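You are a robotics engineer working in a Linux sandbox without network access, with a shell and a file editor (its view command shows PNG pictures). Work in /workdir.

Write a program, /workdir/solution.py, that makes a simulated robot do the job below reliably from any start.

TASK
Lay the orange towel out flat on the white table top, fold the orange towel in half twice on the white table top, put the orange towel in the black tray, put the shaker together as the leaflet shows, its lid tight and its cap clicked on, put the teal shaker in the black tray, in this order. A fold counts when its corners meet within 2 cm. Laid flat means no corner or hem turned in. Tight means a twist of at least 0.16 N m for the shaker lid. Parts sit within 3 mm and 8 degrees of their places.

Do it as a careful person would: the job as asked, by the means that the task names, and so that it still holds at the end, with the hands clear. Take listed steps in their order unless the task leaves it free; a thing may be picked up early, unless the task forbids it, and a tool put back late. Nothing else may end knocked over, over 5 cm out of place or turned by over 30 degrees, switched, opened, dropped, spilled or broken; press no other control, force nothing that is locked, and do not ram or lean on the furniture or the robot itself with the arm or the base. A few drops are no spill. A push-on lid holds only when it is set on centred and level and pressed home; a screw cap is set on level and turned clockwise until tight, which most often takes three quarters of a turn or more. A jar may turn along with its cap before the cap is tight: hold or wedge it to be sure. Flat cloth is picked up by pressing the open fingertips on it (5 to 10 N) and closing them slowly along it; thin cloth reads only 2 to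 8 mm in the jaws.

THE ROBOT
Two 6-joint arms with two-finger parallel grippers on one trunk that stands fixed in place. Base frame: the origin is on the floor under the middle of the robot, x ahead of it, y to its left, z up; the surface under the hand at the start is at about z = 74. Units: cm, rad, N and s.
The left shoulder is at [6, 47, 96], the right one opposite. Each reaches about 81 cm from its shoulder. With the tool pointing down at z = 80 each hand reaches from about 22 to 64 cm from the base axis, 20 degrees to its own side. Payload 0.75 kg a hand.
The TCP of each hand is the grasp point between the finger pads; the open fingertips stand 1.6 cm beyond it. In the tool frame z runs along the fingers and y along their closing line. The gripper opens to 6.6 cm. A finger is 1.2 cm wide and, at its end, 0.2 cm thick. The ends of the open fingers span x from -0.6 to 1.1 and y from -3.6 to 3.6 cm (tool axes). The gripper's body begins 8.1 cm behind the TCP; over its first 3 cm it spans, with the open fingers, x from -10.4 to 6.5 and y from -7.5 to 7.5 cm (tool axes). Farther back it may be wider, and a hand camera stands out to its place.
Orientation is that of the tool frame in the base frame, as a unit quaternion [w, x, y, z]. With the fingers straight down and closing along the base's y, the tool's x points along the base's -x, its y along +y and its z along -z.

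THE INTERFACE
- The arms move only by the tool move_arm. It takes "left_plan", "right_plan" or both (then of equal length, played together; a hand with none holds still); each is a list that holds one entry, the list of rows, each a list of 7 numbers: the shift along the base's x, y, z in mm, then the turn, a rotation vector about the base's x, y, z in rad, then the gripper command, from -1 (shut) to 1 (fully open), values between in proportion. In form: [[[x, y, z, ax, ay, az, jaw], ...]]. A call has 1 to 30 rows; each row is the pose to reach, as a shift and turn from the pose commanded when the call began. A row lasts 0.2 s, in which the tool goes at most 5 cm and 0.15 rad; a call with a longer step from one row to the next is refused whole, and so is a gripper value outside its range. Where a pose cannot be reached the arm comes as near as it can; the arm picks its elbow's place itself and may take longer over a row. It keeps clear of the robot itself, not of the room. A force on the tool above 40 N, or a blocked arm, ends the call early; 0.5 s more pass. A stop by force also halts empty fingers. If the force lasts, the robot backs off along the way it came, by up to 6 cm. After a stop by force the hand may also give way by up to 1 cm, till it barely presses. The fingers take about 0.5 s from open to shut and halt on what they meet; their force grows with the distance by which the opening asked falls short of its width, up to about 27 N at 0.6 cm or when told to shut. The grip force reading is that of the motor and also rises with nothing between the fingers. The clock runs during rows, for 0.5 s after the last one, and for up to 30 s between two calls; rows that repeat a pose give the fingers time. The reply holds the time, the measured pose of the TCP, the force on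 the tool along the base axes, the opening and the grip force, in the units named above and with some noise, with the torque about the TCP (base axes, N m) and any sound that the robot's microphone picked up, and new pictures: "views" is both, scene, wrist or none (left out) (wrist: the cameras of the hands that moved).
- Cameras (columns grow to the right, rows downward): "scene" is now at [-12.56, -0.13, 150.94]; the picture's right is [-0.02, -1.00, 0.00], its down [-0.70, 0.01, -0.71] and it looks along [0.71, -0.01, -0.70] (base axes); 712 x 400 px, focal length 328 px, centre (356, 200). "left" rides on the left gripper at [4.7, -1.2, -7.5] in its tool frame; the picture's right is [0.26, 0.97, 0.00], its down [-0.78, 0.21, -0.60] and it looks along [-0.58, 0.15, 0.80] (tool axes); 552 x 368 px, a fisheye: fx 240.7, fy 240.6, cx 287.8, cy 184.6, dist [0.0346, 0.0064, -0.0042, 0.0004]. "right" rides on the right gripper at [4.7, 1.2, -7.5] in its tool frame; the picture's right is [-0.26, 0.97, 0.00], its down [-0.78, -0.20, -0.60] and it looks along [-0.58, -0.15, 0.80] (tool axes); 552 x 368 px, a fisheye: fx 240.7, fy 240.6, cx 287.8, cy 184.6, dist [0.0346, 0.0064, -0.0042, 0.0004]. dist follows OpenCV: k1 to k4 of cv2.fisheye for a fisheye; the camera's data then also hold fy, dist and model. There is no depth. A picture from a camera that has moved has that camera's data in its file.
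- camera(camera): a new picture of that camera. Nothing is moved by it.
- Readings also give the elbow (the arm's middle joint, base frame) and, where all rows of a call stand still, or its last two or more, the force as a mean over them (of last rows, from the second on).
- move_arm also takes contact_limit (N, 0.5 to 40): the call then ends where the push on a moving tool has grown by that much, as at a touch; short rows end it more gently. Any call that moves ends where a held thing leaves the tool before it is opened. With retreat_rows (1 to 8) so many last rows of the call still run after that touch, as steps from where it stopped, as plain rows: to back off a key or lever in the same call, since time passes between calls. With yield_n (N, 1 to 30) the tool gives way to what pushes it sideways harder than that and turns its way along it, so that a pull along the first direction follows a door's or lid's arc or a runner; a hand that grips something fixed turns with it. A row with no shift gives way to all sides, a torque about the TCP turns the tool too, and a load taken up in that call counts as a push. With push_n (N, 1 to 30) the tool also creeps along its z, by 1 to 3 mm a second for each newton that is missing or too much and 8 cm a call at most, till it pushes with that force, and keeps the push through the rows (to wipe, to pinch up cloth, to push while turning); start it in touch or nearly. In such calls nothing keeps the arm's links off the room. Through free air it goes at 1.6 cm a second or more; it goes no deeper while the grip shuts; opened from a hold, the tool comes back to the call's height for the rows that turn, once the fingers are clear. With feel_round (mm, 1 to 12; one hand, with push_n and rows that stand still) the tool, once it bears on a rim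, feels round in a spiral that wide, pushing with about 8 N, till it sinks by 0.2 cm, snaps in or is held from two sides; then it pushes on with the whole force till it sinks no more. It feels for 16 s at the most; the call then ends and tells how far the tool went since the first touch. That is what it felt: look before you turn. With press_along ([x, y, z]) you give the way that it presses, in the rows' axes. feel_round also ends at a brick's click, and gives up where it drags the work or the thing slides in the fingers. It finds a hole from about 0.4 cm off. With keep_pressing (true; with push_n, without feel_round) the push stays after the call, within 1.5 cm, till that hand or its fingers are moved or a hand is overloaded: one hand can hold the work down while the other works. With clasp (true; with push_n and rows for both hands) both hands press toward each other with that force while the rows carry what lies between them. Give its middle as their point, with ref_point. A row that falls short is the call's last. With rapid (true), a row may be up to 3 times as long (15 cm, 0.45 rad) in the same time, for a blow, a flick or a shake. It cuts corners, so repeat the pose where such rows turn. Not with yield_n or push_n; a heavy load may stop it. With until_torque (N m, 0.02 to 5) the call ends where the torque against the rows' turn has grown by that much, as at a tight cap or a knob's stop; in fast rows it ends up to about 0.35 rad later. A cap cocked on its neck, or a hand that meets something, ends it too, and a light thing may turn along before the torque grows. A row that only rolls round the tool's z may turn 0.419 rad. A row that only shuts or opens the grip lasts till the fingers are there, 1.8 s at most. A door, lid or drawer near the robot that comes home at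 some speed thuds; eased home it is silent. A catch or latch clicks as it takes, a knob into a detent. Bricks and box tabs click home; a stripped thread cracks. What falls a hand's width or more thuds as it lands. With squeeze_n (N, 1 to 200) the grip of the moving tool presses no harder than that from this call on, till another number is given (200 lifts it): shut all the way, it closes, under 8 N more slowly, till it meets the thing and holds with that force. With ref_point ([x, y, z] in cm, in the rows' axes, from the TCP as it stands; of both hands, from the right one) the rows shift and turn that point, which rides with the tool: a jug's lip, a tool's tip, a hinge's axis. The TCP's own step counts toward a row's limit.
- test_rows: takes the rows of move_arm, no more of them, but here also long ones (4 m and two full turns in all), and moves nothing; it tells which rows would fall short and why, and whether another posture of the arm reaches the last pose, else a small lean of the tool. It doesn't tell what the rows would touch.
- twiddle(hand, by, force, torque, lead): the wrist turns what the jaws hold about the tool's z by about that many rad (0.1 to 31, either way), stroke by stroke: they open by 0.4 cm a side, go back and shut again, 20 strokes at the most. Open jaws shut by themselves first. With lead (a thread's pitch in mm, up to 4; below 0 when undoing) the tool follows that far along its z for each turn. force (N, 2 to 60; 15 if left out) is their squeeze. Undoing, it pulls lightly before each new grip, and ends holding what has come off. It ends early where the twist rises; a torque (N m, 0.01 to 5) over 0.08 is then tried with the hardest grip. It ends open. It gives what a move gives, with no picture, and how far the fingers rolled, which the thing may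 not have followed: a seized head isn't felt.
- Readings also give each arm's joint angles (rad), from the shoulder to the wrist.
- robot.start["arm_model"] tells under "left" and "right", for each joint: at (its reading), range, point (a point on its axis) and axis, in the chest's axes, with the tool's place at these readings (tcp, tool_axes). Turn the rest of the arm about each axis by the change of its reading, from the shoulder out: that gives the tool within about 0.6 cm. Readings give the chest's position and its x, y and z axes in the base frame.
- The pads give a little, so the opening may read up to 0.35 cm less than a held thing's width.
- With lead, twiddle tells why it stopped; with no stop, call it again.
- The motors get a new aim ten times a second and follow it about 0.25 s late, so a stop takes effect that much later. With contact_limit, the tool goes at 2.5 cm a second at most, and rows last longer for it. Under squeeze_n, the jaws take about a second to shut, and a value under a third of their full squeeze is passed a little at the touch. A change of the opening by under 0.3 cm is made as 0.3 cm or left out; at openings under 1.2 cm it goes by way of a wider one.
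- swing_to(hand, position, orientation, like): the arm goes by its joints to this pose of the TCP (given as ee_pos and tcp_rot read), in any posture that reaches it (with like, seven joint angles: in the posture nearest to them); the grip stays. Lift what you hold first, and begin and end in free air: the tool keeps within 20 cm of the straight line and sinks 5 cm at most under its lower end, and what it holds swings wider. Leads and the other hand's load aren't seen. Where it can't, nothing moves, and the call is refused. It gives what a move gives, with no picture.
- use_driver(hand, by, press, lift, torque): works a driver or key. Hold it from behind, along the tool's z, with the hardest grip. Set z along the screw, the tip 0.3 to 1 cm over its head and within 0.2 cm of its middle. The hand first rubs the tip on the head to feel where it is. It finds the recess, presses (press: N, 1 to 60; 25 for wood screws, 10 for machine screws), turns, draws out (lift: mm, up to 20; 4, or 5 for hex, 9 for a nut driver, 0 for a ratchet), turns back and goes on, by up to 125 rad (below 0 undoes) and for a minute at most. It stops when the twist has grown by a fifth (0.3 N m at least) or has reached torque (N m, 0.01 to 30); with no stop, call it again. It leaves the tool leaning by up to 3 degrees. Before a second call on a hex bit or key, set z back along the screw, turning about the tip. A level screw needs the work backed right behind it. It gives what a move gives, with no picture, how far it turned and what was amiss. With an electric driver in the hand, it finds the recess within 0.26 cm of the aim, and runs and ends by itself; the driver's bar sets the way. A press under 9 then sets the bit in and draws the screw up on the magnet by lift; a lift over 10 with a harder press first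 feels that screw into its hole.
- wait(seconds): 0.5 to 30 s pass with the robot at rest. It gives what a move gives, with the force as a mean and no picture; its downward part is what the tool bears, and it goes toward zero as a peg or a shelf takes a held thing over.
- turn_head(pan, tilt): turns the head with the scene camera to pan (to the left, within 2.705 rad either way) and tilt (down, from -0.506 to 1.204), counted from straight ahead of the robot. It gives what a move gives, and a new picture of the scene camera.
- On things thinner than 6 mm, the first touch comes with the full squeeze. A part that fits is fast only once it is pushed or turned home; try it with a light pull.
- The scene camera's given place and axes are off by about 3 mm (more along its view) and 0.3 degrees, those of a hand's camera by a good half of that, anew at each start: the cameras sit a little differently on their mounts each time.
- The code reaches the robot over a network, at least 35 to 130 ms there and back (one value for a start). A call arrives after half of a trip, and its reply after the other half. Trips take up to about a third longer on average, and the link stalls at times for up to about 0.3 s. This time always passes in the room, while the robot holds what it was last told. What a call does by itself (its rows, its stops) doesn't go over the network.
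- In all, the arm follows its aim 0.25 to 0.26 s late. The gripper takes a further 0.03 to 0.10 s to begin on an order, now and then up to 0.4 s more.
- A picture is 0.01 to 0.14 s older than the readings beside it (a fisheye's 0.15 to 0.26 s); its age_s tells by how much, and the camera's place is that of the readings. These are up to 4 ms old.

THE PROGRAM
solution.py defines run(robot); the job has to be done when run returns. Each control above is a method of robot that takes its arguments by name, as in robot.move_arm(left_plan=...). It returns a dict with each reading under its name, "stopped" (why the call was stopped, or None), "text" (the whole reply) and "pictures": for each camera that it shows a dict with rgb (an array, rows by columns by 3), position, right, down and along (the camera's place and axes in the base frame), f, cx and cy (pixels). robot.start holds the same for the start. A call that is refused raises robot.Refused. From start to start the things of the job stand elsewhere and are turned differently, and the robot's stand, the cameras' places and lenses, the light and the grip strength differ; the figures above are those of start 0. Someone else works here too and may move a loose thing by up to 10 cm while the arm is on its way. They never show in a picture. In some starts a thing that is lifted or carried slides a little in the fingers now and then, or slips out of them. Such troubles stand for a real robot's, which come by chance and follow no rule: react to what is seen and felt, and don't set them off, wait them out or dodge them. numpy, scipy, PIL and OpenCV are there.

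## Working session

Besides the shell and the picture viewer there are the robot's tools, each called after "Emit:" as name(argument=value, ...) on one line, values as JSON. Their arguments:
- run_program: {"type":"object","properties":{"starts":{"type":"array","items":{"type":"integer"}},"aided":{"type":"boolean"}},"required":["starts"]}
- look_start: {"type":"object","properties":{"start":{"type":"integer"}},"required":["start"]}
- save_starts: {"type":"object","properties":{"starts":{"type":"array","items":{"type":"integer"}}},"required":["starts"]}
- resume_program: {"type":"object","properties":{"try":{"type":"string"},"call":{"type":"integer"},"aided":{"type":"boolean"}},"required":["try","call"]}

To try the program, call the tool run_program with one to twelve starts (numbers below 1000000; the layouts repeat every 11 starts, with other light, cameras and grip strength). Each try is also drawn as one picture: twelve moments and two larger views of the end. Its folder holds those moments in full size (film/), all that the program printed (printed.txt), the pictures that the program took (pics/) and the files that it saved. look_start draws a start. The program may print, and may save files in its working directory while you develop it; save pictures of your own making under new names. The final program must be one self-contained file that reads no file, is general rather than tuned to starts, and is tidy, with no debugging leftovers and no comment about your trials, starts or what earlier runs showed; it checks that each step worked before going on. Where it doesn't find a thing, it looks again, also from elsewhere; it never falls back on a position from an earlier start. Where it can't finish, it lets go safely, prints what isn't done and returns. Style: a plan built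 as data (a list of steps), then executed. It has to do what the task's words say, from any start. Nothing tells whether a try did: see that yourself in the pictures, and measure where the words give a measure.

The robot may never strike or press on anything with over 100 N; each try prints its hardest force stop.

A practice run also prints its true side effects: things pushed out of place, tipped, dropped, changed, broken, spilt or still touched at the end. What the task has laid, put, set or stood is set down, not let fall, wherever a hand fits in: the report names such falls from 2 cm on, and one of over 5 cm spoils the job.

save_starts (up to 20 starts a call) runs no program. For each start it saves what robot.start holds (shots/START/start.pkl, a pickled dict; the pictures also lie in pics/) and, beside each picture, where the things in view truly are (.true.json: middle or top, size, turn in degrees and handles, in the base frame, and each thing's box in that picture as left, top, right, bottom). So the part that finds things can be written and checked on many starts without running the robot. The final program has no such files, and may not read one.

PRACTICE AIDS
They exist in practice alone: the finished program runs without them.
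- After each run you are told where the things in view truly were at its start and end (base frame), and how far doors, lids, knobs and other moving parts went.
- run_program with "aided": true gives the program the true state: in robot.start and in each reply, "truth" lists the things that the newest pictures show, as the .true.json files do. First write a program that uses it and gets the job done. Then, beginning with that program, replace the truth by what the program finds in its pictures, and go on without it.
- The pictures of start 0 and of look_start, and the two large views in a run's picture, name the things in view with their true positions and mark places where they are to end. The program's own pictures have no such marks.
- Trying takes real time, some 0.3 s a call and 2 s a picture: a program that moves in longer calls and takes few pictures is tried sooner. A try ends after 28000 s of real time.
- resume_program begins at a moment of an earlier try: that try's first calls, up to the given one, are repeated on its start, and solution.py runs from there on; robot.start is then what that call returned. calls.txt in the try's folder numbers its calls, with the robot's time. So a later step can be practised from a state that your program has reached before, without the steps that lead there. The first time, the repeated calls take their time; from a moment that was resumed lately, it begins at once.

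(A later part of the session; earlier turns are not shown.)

View /tmp/a.png

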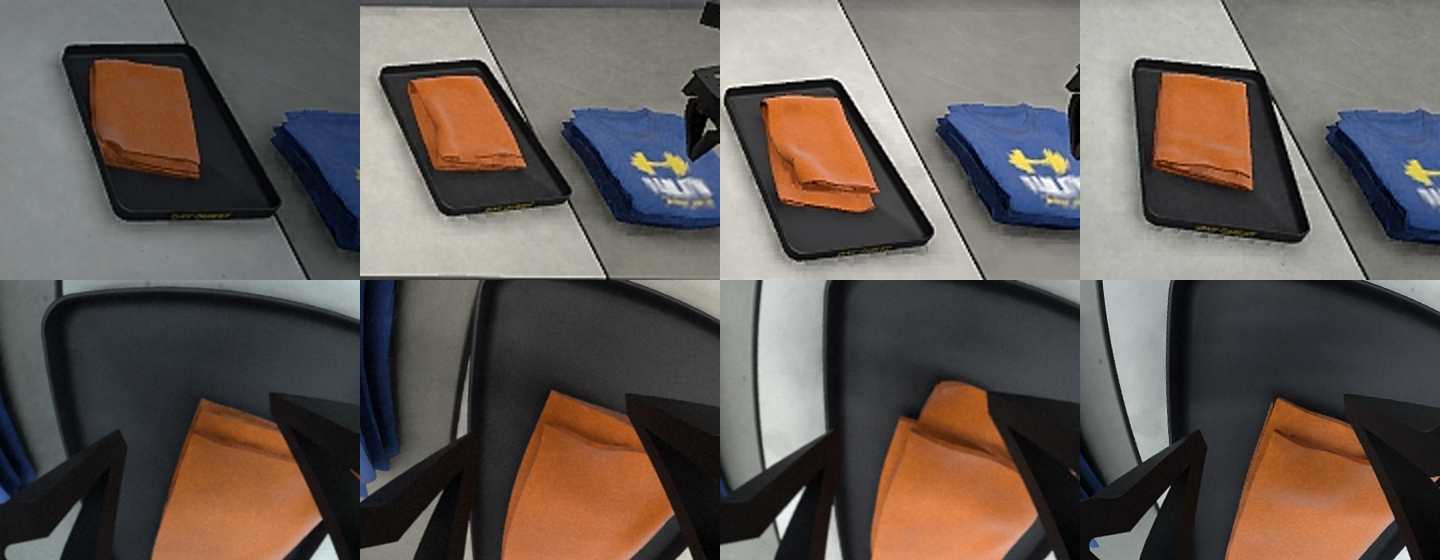

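```bash
cd /workdir && wc -l src/*.py && cat src/a_core.py src/b_rig.py
```

```text
   170 src/a_core.py
   410 src/b_rig.py
   231 src/c_see.py
   230 src/d_bench.py
   192 src/e_parts.py
   153 src/f_towel.py
   522 src/g_cloth.py
   409 src/h_shaker.py
   108 src/i_plan.py
  2425 total
"""Spread, fold and stow a towel, then build a shaker and stow it, with two arms.

Units are cm, N and degrees (joints: rad) in the robot's base frame. The job is the
list PLAN at the end of this file; run() executes it step by step.
"""
import collections
import functools
import itertools

import cv2
import numpy as np
from scipy import ndimage
from scipy.optimize import least_squares
from scipy.spatial.transform import Rotation

UP = np.array([0.0, 0.0, 1.0])
FINGERS_DOWN = np.diag([-1.0, 1.0, -1.0])
TIP = 1.6                 # the fingertips stand this far beyond the TCP
PAD = 0.25                # the middle of the pads lies this far along the tool's x
TIPS = np.array([PAD, 0.0, TIP])
FULL_OPENING = 6.6


class Trouble(Exception):
    """A step cannot be finished."""


# ---------------------------------------------------------------- geometry

def unit(v):
    v = np.asarray(v, float)
    return v / np.maximum(np.linalg.norm(v, axis=-1, keepdims=True), 1e-12)


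def norm(v):
    return float(np.linalg.norm(v))


def expm(rotvec):
    return cv2.Rodrigues(np.asarray(rotvec, float))[0]


def logm(R):
    return cv2.Rodrigues(np.asarray(R, float))[0].ravel()


def turn(axis, degrees):
    return expm(unit(axis) * np.radians(degrees))


def heading(degrees):
    return np.array([np.cos(np.radians(degrees)), np.sin(np.radians(degrees)), 0.0])


def bearing(v):
    return float(np.degrees(np.arctan2(v[1], v[0])))


def wrap(degrees, period=360.0):
    return (degrees + period / 2) % period - period / 2


def at(point, z):
    return np.array([point[0], point[1], z], float)


def tool(yaw=0.0, lean=0.0, toward=None):
    """Fingers down, hand camera looking along `yaw`, fingertips leant toward a bearing."""
    side = heading((yaw if toward is None else toward) - 90)
    return turn(side, lean) @ turn(UP, yaw) @ FINGERS_DOWN


# ---------------------------------------------------------------- cameras

class View:
    """A picture together with the pose and the lens of its camera."""

    def __init__(self, picture, position=None, axes=None, hand=None):
        self.picture, self.hand, self.labels = picture, hand, None
        self.rgb = np.ascontiguousarray(picture["rgb"], np.uint8)
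        self.p = np.array(picture["position"], float) if position is None else position
        self.R = camera_axes(picture) if axes is None else axes
        self.focal = np.array([picture["f"], picture.get("fy", picture["f"])], float)
        self.centre = np.array([picture["cx"], picture["cy"]], float) - 0.5
        self.fisheye = picture.get("model") == "fisheye"
        self.dist = np.array(picture["dist"], float) if self.fisheye else None

    def _bend(self, angle):
        return angle * np.polyval(np.r_[self.dist[::-1], 1.0], angle ** 2)

    def project(self, points):
        q = (np.asarray(points, float) - self.p) @ self.R
        if not self.fisheye:
            return q[..., :2] / np.maximum(q[..., 2:], 1e-6) * self.focal + self.centre
        r = np.maximum(np.hypot(q[..., 0], q[..., 1]), 1e-9)
        scale = self._bend(np.minimum(np.arctan2(r, q[..., 2]), 1.7)) / r
        return q[..., :2] * scale[..., None] * self.focal + self.centre

    def own_rays(self, pixels):
        xy = (np.asarray(pixels, float) - self.centre) / self.focal
        if not self.fisheye:
            return unit(np.concatenate([xy, np.ones_like(xy[..., :1])], -1))
        r = np.maximum(np.linalg.norm(xy, axis=-1, keepdims=True), 1e-9)
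        angles = np.linspace(0, 1.6, 400)
        angle = np.interp(r, self._bend(angles), angles)
        return np.concatenate([xy / r * np.sin(angle), np.cos(angle)], -1)

    def rays(self, pixels):
        return self.own_rays(pixels) @ self.R.T

    def on_level(self, pixels, z):
        """Where the rays through these pixels meet the level plane at height z."""
        d = self.rays(pixels)
        return self.p + d * ((z - self.p[2]) / np.minimum(d[..., 2:], -1e-3))

    def sample(self, image, pixels):
        grid = np.asarray(pixels, np.float32).reshape(-1, pixels.shape[-2], 2)
        out = cv2.remap(image, grid, None, cv2.INTER_LINEAR, borderMode=cv2.BORDER_CONSTANT)
        return out.reshape(pixels.shape[:-1] + image.shape[2:])


def camera_axes(picture):
    axes = np.array([picture["right"], picture["down"], picture["along"]], float).T
    return Rotation.from_matrix(axes).as_matrix()


# ---------------------------------------------------------------- arms

class Kinematics:
    """The arm as its motors read it."""

    def __init__(self, model, chest):
        self.used = [i for i, a in enumerate(model["axis"]) if norm(a) > 0.5]
        self.zero = np.array(model["at"])[self.used]
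        self.points = np.array(model["point"])[self.used] + chest
        self.axes = unit(np.array(model["axis"])[self.used])
        self.tcp = np.array(model["tcp"]) + chest
        self.R = Rotation.from_matrix(np.array(model["tool_axes"]).T).as_matrix()
        self.low, self.high = (np.array(model["range"])[self.used] + [0.02, -0.02]).T
        self.low[2] = 0.48        # the elbow stays short of stretched
        self.shoulder = self.points[1]

    def forward(self, q):
        R, t, axes, points = np.eye(3), np.zeros(3), [], []
        for axis, point, angle in zip(self.axes, self.points, q - self.zero):
            axes.append(R @ axis)
            points.append(R @ point + t)
            Q = expm(axis * angle)
            t, R = t + R @ (point - Q @ point), R @ Q
        p, axes = R @ self.tcp + t, np.array(axes)
        return p, R @ self.R, np.vstack([np.cross(axes, p - np.array(points)).T, axes.T])

    def inverse(self, p, R, q, offsets):
        """Joint angles near q that give this pose, or None."""
        for _ in range(50):
            p1, R1, J = self.forward(q + offsets)
            miss = np.r_[p - p1, 20 * logm(R @ R1.T)]
            if norm(miss) < 0.005:
                return q
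            J[3:] *= 20
            step = J.T @ np.linalg.solve(J @ J.T + 0.5 * np.eye(6), miss)
            before, q = q, np.clip(q + step * min(1, 0.3 / max(abs(step).max(), 1e-9)), self.low, self.high)
            if norm(q - before) < 0.001 * min(norm(miss), 1):
                break
        return q if norm(miss) < 0.1 else None

    def levers(self, q):
        """How far the hand's weight hangs out from each joint, in m."""
        _, R, J = self.forward(q)
        return (J[:3] + np.cross(J[3:].T, -12 * R[:, 2] - 2 * R[:, 0]).T)[2] / 100


class Arm:
    """One arm: its readings, its calibration and the friction in its joints."""

    BAND = np.array([4.0, 12.0, 8.5, 2.0, 2.4, 4.5]) * 1e-3    # dead band of each joint
    SAG = np.array([0.0, 42.0, 35.0, 0.0, 0.0, 0.0]) * 1e-3    # droop per metre of lever
    WEIGHT = 18.0                                              # the load that this droop stands for

    def __init__(self, side, start):
        self.side = side
        self.sign = 1.0 if side == "left" else -1.0
        self.kin = Kinematics(start["arm_model"][side], np.array(start["chest position"]))
        self.offsets, self.shift = np.zeros(6), np.zeros(3)
        self.read(start)
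        self.aim = self.q + self.sag(self.q)
        self.jaw = 1.0
        picture = start["pictures"][side]
        p, R = self.pose()
        self.camera_p, self.camera_R = R.T @ (picture["position"] - p), R.T @ camera_axes(picture)

    def read(self, reply):
        self.q = np.array(reply[self.side + "_joint angles"])[self.kin.used]
        self.opening = reply[self.side + "_opening"]

    def sag(self, q):
        return self.SAG * self.kin.levers(q)

    def pose(self, q=None):
        p, R, _ = self.kin.forward((self.q if q is None else q) + self.offsets)
        return p + self.shift, R

    @property
    def p(self):
        return self.pose()[0]

    @property
    def R(self):
        return self.pose()[1]

    def solve(self, p, R, q=None):
        if q is None:
            away = p - self.kin.shoulder
            q = np.array([-self.sign * np.arctan2(away[1], away[0]), 0.3, 1.3, 0.0, 1.3, 0.0])
            R0 = self.kin.forward(q)[1]
            q[5] = self.kin.forward(q)[2][3:, 5] @ logm(R @ R0.T)
        return self.kin.inverse(p - self.shift, R, q, self.offsets)

    def outward(self, p):
        return bearing(p[:2] - self.kin.shoulder[:2])

    def reaches(self, p, R, spare=1.0):
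        """Whether the arm gets there with this much to spare, clear of the trunk and without a straight wrist."""
        p = np.asarray(p, float)
        beyond = spare * unit(p - self.kin.shoulder)
        q = self.solve(p + beyond, R)
        if q is None or q[4] < 0.22:
            return False
        read_p, read_R, _ = self.kin.forward(q)
        wrist = read_p - beyond - 8.4 * read_R[:, 2]
        return wrist[0] > 25.2 or wrist[2] > 93.5

    def reaching(self, point, R):
        """The pose that has the fingertips at this point: these axes, or leant less or outward as the reach asks."""
        lean, axis = np.degrees(np.arccos(np.clip(-R[2, 2], -1, 1))), np.cross(UP, R[:, 2])
        upright, outward = turn(axis, lean) @ R, heading(self.outward(point) - 90)
        for leant in itertools.chain((turn(axis, less) @ R for less in np.arange(0, lean, 3)),
                                     (turn(outward, more) @ upright for more in range(0, 91, 3))):
            if self.reaches(point - leant @ TIPS, leant):
                return point - leant @ TIPS, leant
        raise Trouble(f"the {self.side} hand cannot reach {np.round(point)}")

    def touching(self, point, yaw=None, lean=0.0, toward=0.0):
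        """The pose that has the fingertips at this point, leant toward a bearing as far as the reach allows."""
        return self.reaching(point, tool(self.outward(point) if yaw is None else yaw, lean, toward))

    @property
    def tips(self):
        return self.p + self.R @ TIPS

    @property
    def holding(self):
        return self.jaw < -0.9 and self.opening > 0.1

    def bearing_down(self, force):
        """The joint command that makes the tool press straight down from where it is."""
        return self.q + self.sag(self.q) - self.SAG * self.kin.forward(self.q)[2][2] / 100 * force / self.WEIGHT

    def view(self, picture, q=None):
        p, R = self.pose(q)
        opening = self.opening if q is None else FULL_OPENING
        return View(picture, p + R @ self.camera_p, R @ self.camera_R, (p, R, opening))

    def route(self, poses):
        """From here through these poses: in straight lines, or by the joints where the arm cannot follow those."""
        route, q = [self.pose()], self.q
        for p, R in poses:
            p, end = np.asarray(p, float), q
            for pose in glide([route[-1], (p, R)], 12):
                end = None if end is None else self.solve(*pose, end)
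            if end is None:
                end = next((way for way in (self.solve(p, R), self.solve(p, R, q)) if way is not None), None)
                if end is None:
                    raise Trouble(f"the {self.side} hand cannot reach {np.round(p)}")
                route += [self.pose(q + share * (end - q)) for share in np.arange(1, 10) / 10]
            route.append((p, R))
            q = end
        return route

    def aims(self, path):
        """Joint commands that make the tool follow the path in spite of droop and friction."""
        q, rest = self.q, self.q
        slack = np.clip((self.aim - q - self.sag(q)) / self.BAND, -1, 1)
        aims = []
        for p, R, _ in path:
            q = self.solve(p, R, q)
            if q is None:
                raise Trouble(f"the {self.side} hand cannot reach {np.round(p)}")
            moves = abs(q - rest) > 0.0008
            slack, rest = np.where(moves, np.sign(q - rest), slack), np.where(moves, q, rest)
            aims.append(rest + self.sag(rest) + self.BAND * slack)
        return aims

    def rows(self, aims, jaws):
        p0, R0, _ = self.kin.forward(self.aim)
        poses = [self.kin.forward(aim) for aim in aims]
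        return [[float(v) for v in np.r_[10 * (p - p0), logm(R @ R0.T), jaw]]
                for (p, R, _), jaw in zip(poses, jaws)]

    def loosen(self):
        """In free air the command lies within the dead band of the reading."""
        rest = self.q + self.sag(self.q)
        self.aim = rest + np.clip(self.aim - rest, -self.BAND, self.BAND)


def jaw_for(opening):
    return float(np.clip(2 * opening / FULL_OPENING - 1, -1, 1))


def rows_needed(poses, speed):
    length = sum(norm(b[0] - a[0]) for a, b in zip(poses, poses[1:]))
    angle = sum(norm(logm(b[1] @ a[1].T)) for a, b in zip(poses, poses[1:]))
    return int(np.ceil(1.25 * max(length / (0.2 * speed), angle / 0.1, 0.7)))


def glide(poses, count):
    """`count` poses along the polyline through these, easing in and out."""
    spans = [max(norm(b[0] - a[0]), 25 * norm(logm(b[1] @ a[1].T)), 1e-6)
             for a, b in zip(poses, poses[1:])]
    marks = np.r_[0, np.cumsum(spans)] / sum(spans)
    t = (np.arange(count) + 0.5) / count
    pace = np.minimum(1, np.minimum(t, 1 - t) / 0.18 + 0.05)
    out = []
    for s in np.cumsum(pace) / pace.sum():
        k = min(np.searchsorted(marks, s) - 1, len(spans) - 1)
        u = (s - marks[k]) / (marks[k + 1] - marks[k])
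        (p0, R0), (p1, R1) = poses[k], poses[k + 1]
        out.append((p0 + u * (p1 - p0), expm(u * logm(R1 @ R0.T)) @ R0))
    return out


class Rig:
    """The robot, moved in calibrated coordinates."""

    def __init__(self, robot):
        self.robot = robot
        self.left, self.right = Arm("left", robot.start), Arm("right", robot.start)
        self.arms = (self.left, self.right)
        self.scene_shift, self.scene_turn = np.zeros(3), np.eye(3)
        self.reply = robot.start
        self.heard = ""

    def other(self, arm):
        return self.right if arm is self.left else self.left

    def call(self, name, **arguments):
        try:
            self.reply = getattr(self.robot, name)(**arguments)
        except self.robot.Refused as refusal:
            raise Trouble(f"{name} was refused: {refusal}")
        for arm in self.arms:
            arm.read(self.reply)
        self.heard += str(self.reply.get("heard") or "")
        return self.reply

    def send(self, commands, free=True, **options):
        """Play joint commands, {arm: (aims, jaws)}; tell whether all rows ran."""
        count = max(len(aims) for aims, _ in commands.values())
        for first in range(0, count, 30):
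            steps = range(first, min(first + 30, count))
            parts = {arm: ([aims[min(k, len(aims) - 1)] for k in steps],
                           [jaws[min(k, len(jaws) - 1)] for k in steps])
                     for arm, (aims, jaws) in commands.items()}
            plans = {arm.side + "_plan": [arm.rows(*part)] for arm, part in parts.items()}
            reply = self.call("move_arm", **plans, **options)
            stopped = reply["stopped"] or "robot's body" in reply["text"]
            for arm, (aims, jaws) in parts.items():
                arm.aim = arm.q + arm.sag(arm.q) if stopped else aims[-1]
                arm.jaw = jaws[-1]
            if stopped:
                return False
        for arm in commands:
            if free:
                arm.loosen()
        return True

    def follow(self, routes, speed=12.0, opening=None, hold=1, free=True, **options):
        """Move the hands together, each through its list of (position, axes)."""
        routes = {arm: arm.route(poses) for arm, poses in routes.items()}
        count = max(rows_needed(poses, speed) for poses in routes.values())
        for _ in range(4):
            commands = {}
            for arm, poses in routes.items():
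                jaw = arm.jaw if opening is None else jaw_for(opening)
                path = [(p, R, jaw) for p, R in glide(poses, count)]
                path += path[-1:] * hold
                commands[arm] = (arm.aims(path), [jaw] * len(path))
            if all(self.steps_fit(arm, aims) for arm, (aims, _) in commands.items()):
                break
            count = int(count * 1.4) + 1
        return self.send(commands, free, **options)

    @staticmethod
    def steps_fit(arm, aims):
        poses = [arm.kin.forward(aim) for aim in [arm.aim] + aims]
        return all(norm(b[0] - a[0]) < 4.8 and norm(logm(b[1] @ a[1].T)) < 0.145
                   for a, b in zip(poses, poses[1:]))

    def move(self, arm, p=None, R=None, **options):
        pose = (arm.p if p is None else p, arm.R if R is None else R)
        return self.follow({arm: [pose]}, **options)

    def settle(self, arm, p, R, within=0.08, **options):
        """Move there and correct until the readings agree."""
        for _ in range(4):
            if not self.move(arm, p, R, **options):
                return False
            if norm(arm.p - p) < within and norm(logm(arm.R @ R.T)) < 0.012:
                break
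        return True

    def creep(self, arm, p, R):
        """A short, exact step: each joint keeps the lead that it needed on the step before."""
        goal = arm.solve(p, R, arm.q)
        if goal is None:
            raise Trouble(f"the {arm.side} hand cannot reach {np.round(p)}")
        lack, lead = goal - arm.q, arm.aim - arm.q - arm.sag(arm.q)
        way = np.sign(lack) * (abs(lack) > 0.0007)
        lead = np.where(way == 0, 0.7 * lead, way * np.clip(way * lead, 0.7 * arm.BAND, 1.4 * arm.BAND))
        return self.steer(arm, goal + arm.sag(goal) + lead, 2 + int(2 * norm(p - arm.p)))

    def sink(self, arm, p, R, lag=0.45):
        """Creep straight down to a pose; tell whether nothing held the hand up."""
        for z in np.linspace(arm.p[2], p[2], 2 + int(abs(arm.p[2] - p[2]) / 0.7))[1:]:
            if not self.creep(arm, at(p, z), R) or arm.p[2] > z + lag:
                return False
        if norm(arm.p - p) > 0.15:
            self.creep(arm, p, R)
        return norm(arm.p - p) < 0.35

    def swing(self, arm, p, R):
        """Go there by the joints, which may take the wrist through its straight position."""
        q = arm.solve(p, R)
        if q is None:
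            raise Trouble(f"the {arm.side} hand cannot reach {np.round(p)}")
        aim, like = q + arm.sag(q), np.zeros(7)
        like[arm.kin.used] = aim
        p, R, _ = arm.kin.forward(aim)
        self.call("swing_to", hand=arm.side, position=p.tolist(), like=like.tolist(),
                  orientation=np.roll(Rotation.from_matrix(R).as_quat(), 1).tolist())
        arm.aim = aim
        arm.loosen()

    def steer(self, arm, aim, rows, **options):
        """Change the joint command evenly, over so many rows."""
        aims = list(np.linspace(arm.aim, aim, rows + 1)[1:]) + [aim]
        return self.send({arm: (aims, [arm.jaw] * len(aims))}, free=False, **options)

    def grip(self, arms, opening, rows=1, **options):
        """Change only the opening, over so many rows."""
        commands = {}
        for arm in arms:
            jaws = np.linspace(arm.jaw, jaw_for(opening), rows + 1)[1:]
            commands[arm] = ([arm.aim] * (rows + 2), list(jaws))
        return self.send(commands, free=False, **options)

    def picture(self, camera):
        return self.robot.camera(camera=camera)["pictures"][camera]

    def look(self, arm):
        return arm.view(self.picture(arm.side))

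    def scene(self, picture=None):
        picture = picture or self.picture("scene")
        return View(picture, picture["position"] + self.scene_shift,
                    self.scene_turn @ camera_axes(picture))


# ---------------------------------------------------------------- calibration

TABLE = 74.0              # the calibrated frame is tied to the table top by touch


def features(view):
    grey = cv2.cvtColor(view.rgb, cv2.COLOR_RGB2GRAY)
    dark = (grey < 0.3 * np.percentile(grey, 90)).astype(np.uint8)
    robot_body = cv2.morphologyEx(dark, cv2.MORPH_OPEN, np.ones((21 if view.fisheye else 13,) * 2))
    sift = cv2.SIFT_create(contrastThreshold=0.015)
    points, codes = sift.detectAndCompute(grey, 1 - cv2.dilate(robot_body, np.ones((9, 9))))
    if len(points) < 2:
        return np.zeros((0, 3)), np.zeros((0, 128))
    pixels = np.array([point.pt for point in points]) - 0.25
    return view.own_rays(pixels), np.sqrt(codes / codes.sum(1, keepdims=True))


def match_views(views):
    """Pairs of rays, in camera axes, that two pictures have to the same spot."""
    found = [features(view) for view in views]
    pairs = []
    for i, j in itertools.combinations(range(len(views)), 2):
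        (rays_i, codes_i), (rays_j, codes_j) = found[i], found[j]
        if min(len(rays_i), len(rays_j)) < 2:
            continue
        a, b = rays_i @ views[i].R.T, rays_j @ views[j].R.T
        spots = views[i].p + a * (TABLE + 3 - views[i].p[2]) / np.minimum(a[:, 2:], -0.05)
        near = unit(spots - views[j].p) @ b.T > np.cos(np.radians(22))
        likeness = np.where(near, codes_i @ codes_j.T, 0)
        best = likeness.argmax(1)
        second, first = np.sqrt(np.maximum(2 - 2 * np.sort(likeness, 1)[:, -2:], 0)).T
        mutual = likeness.argmax(0)[best] == np.arange(len(a))
        for k in np.nonzero(mutual & (first < 0.75 * second) & (first < 0.49))[0]:
            pairs.append((i, j, rays_i[k], rays_j[best[k]]))
    return [np.array(column) for column in zip(*pairs)]


def fingertips(arm, pictures):
    """The sharp corners of the open fingers: (place in the tool frame, pixel)."""
    light = np.max([p["rgb"].mean(2) / np.percentile(p["rgb"], 90) for p in pictures], 0).astype(np.float32)
    view = View(pictures[0], arm.camera_p, arm.camera_R)
    steps = np.arange(-13, 13, 0.2)
    for side in (-1, 1):
        corner = np.array([0.83, side * 3.35, TIP])
        guess = view.project(corner)
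        way = unit(guess - view.project(corner + [-0.6, side * 0.15, -0.8]))
        grid = guess + np.stack(np.meshgrid(steps, steps), -1)
        patch = view.sample(light, grid)
        dark = grid[patch < np.percentile(patch, [3, 80]).mean()]
        yield corner, dark[dark @ way > (dark @ way).max() - 0.5].mean(0)


class Calibration:
    """Joint offsets and camera mounts, from what the cameras see in common and from touches."""

    HAND = np.r_[np.radians([1.5, 1, 1, 3, 3, 3]), [0.3] * 3, np.radians([0.2] * 3), [0.12] * 3]
    SPREAD = np.r_[HAND, HAND, np.radians([0.3] * 3), [0.3] * 3]

    def __init__(self, rig, shots, scene_picture):
        self.rig, self.shots, self.scene_picture = rig, shots, scene_picture
        self.mounts = [(arm.camera_p, arm.camera_R) for arm in rig.arms]
        self.touches = []
        self.tips = []
        for arm in rig.arms:
            own = [picture for owner, _, picture in shots if owner is arm]
            self.tips += [(arm, own[0], corner, pixel) for corner, pixel in fingertips(arm, own)]
        self.x = np.zeros(len(self.SPREAD))
        self.pairs = match_views(self.views())
        if not self.pairs:
            raise Trouble("the cameras see nothing in common")

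    def views(self):
        return [arm.view(picture, q) for arm, q, picture in self.shots] + [self.rig.scene(self.scene_picture)]

    def adopt(self, x):
        x = x * self.SPREAD
        for arm, (p, R), own in zip(self.rig.arms, self.mounts, x[:30].reshape(2, 15)):
            arm.offsets, arm.shift = own[:6], own[6:9]
            arm.camera_R, arm.camera_p = expm(own[9:12]) @ R, p + own[12:]
        self.rig.scene_turn, self.rig.scene_shift = expm(x[30:33]), x[33:]

    def misses(self, x):
        """By how many pixels each pair of rays fails to meet."""
        self.adopt(x)
        views = self.views()
        places, axes = np.array([v.p for v in views]), np.array([v.R for v in views])
        i, j, a, b = self.pairs
        a, b = np.einsum("nij,nj->ni", axes[i], a), np.einsum("nij,nj->ni", axes[j], b)
        base = unit(places[j] - places[i])
        na, nb = np.cross(base, a), np.cross(base, b)
        return 240 * (na * b).sum(1) / np.sqrt((na ** 2).sum(1) + (nb ** 2).sum(1) + 1e-9)

    def fit(self, scales):
        def residuals(x):
            seen = self.misses(x) * weights
            felt = [(lowest_tip(*arm.pose(q), 0.0) - TABLE) / 0.03 for arm, q in self.touches]
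            tips = [View(picture, arm.camera_p, arm.camera_R).project(corner) - pixel
                    for arm, picture, corner, pixel in self.tips]
            return np.r_[seen, felt, np.ravel(tips) / 0.6, x]

        for scale in scales:
            weights = 1 / (1 + (self.misses(self.x) / scale) ** 2) / max(scale, 1.5)
            self.x = least_squares(residuals, self.x, max_nfev=3).x
        good = abs(self.misses(self.x)) < 1.2
        owners = np.array([arm.side for arm, _, _ in self.shots] + ["scene"])
        return {side: int((good & ((owners[self.pairs[0]] == side) | (owners[self.pairs[1]] == side))).sum())
                for side in ("left", "right", "scene")}


def lowest_tip(p, R, opening):
    """The height of the lowest corner of the fingertips."""
    return p[2] + TIP * R[2, 2] + min(0.83 * R[2, 0], -0.3 * R[2, 0]) - (opening / 2 + 0.2) * abs(R[2, 1])
```

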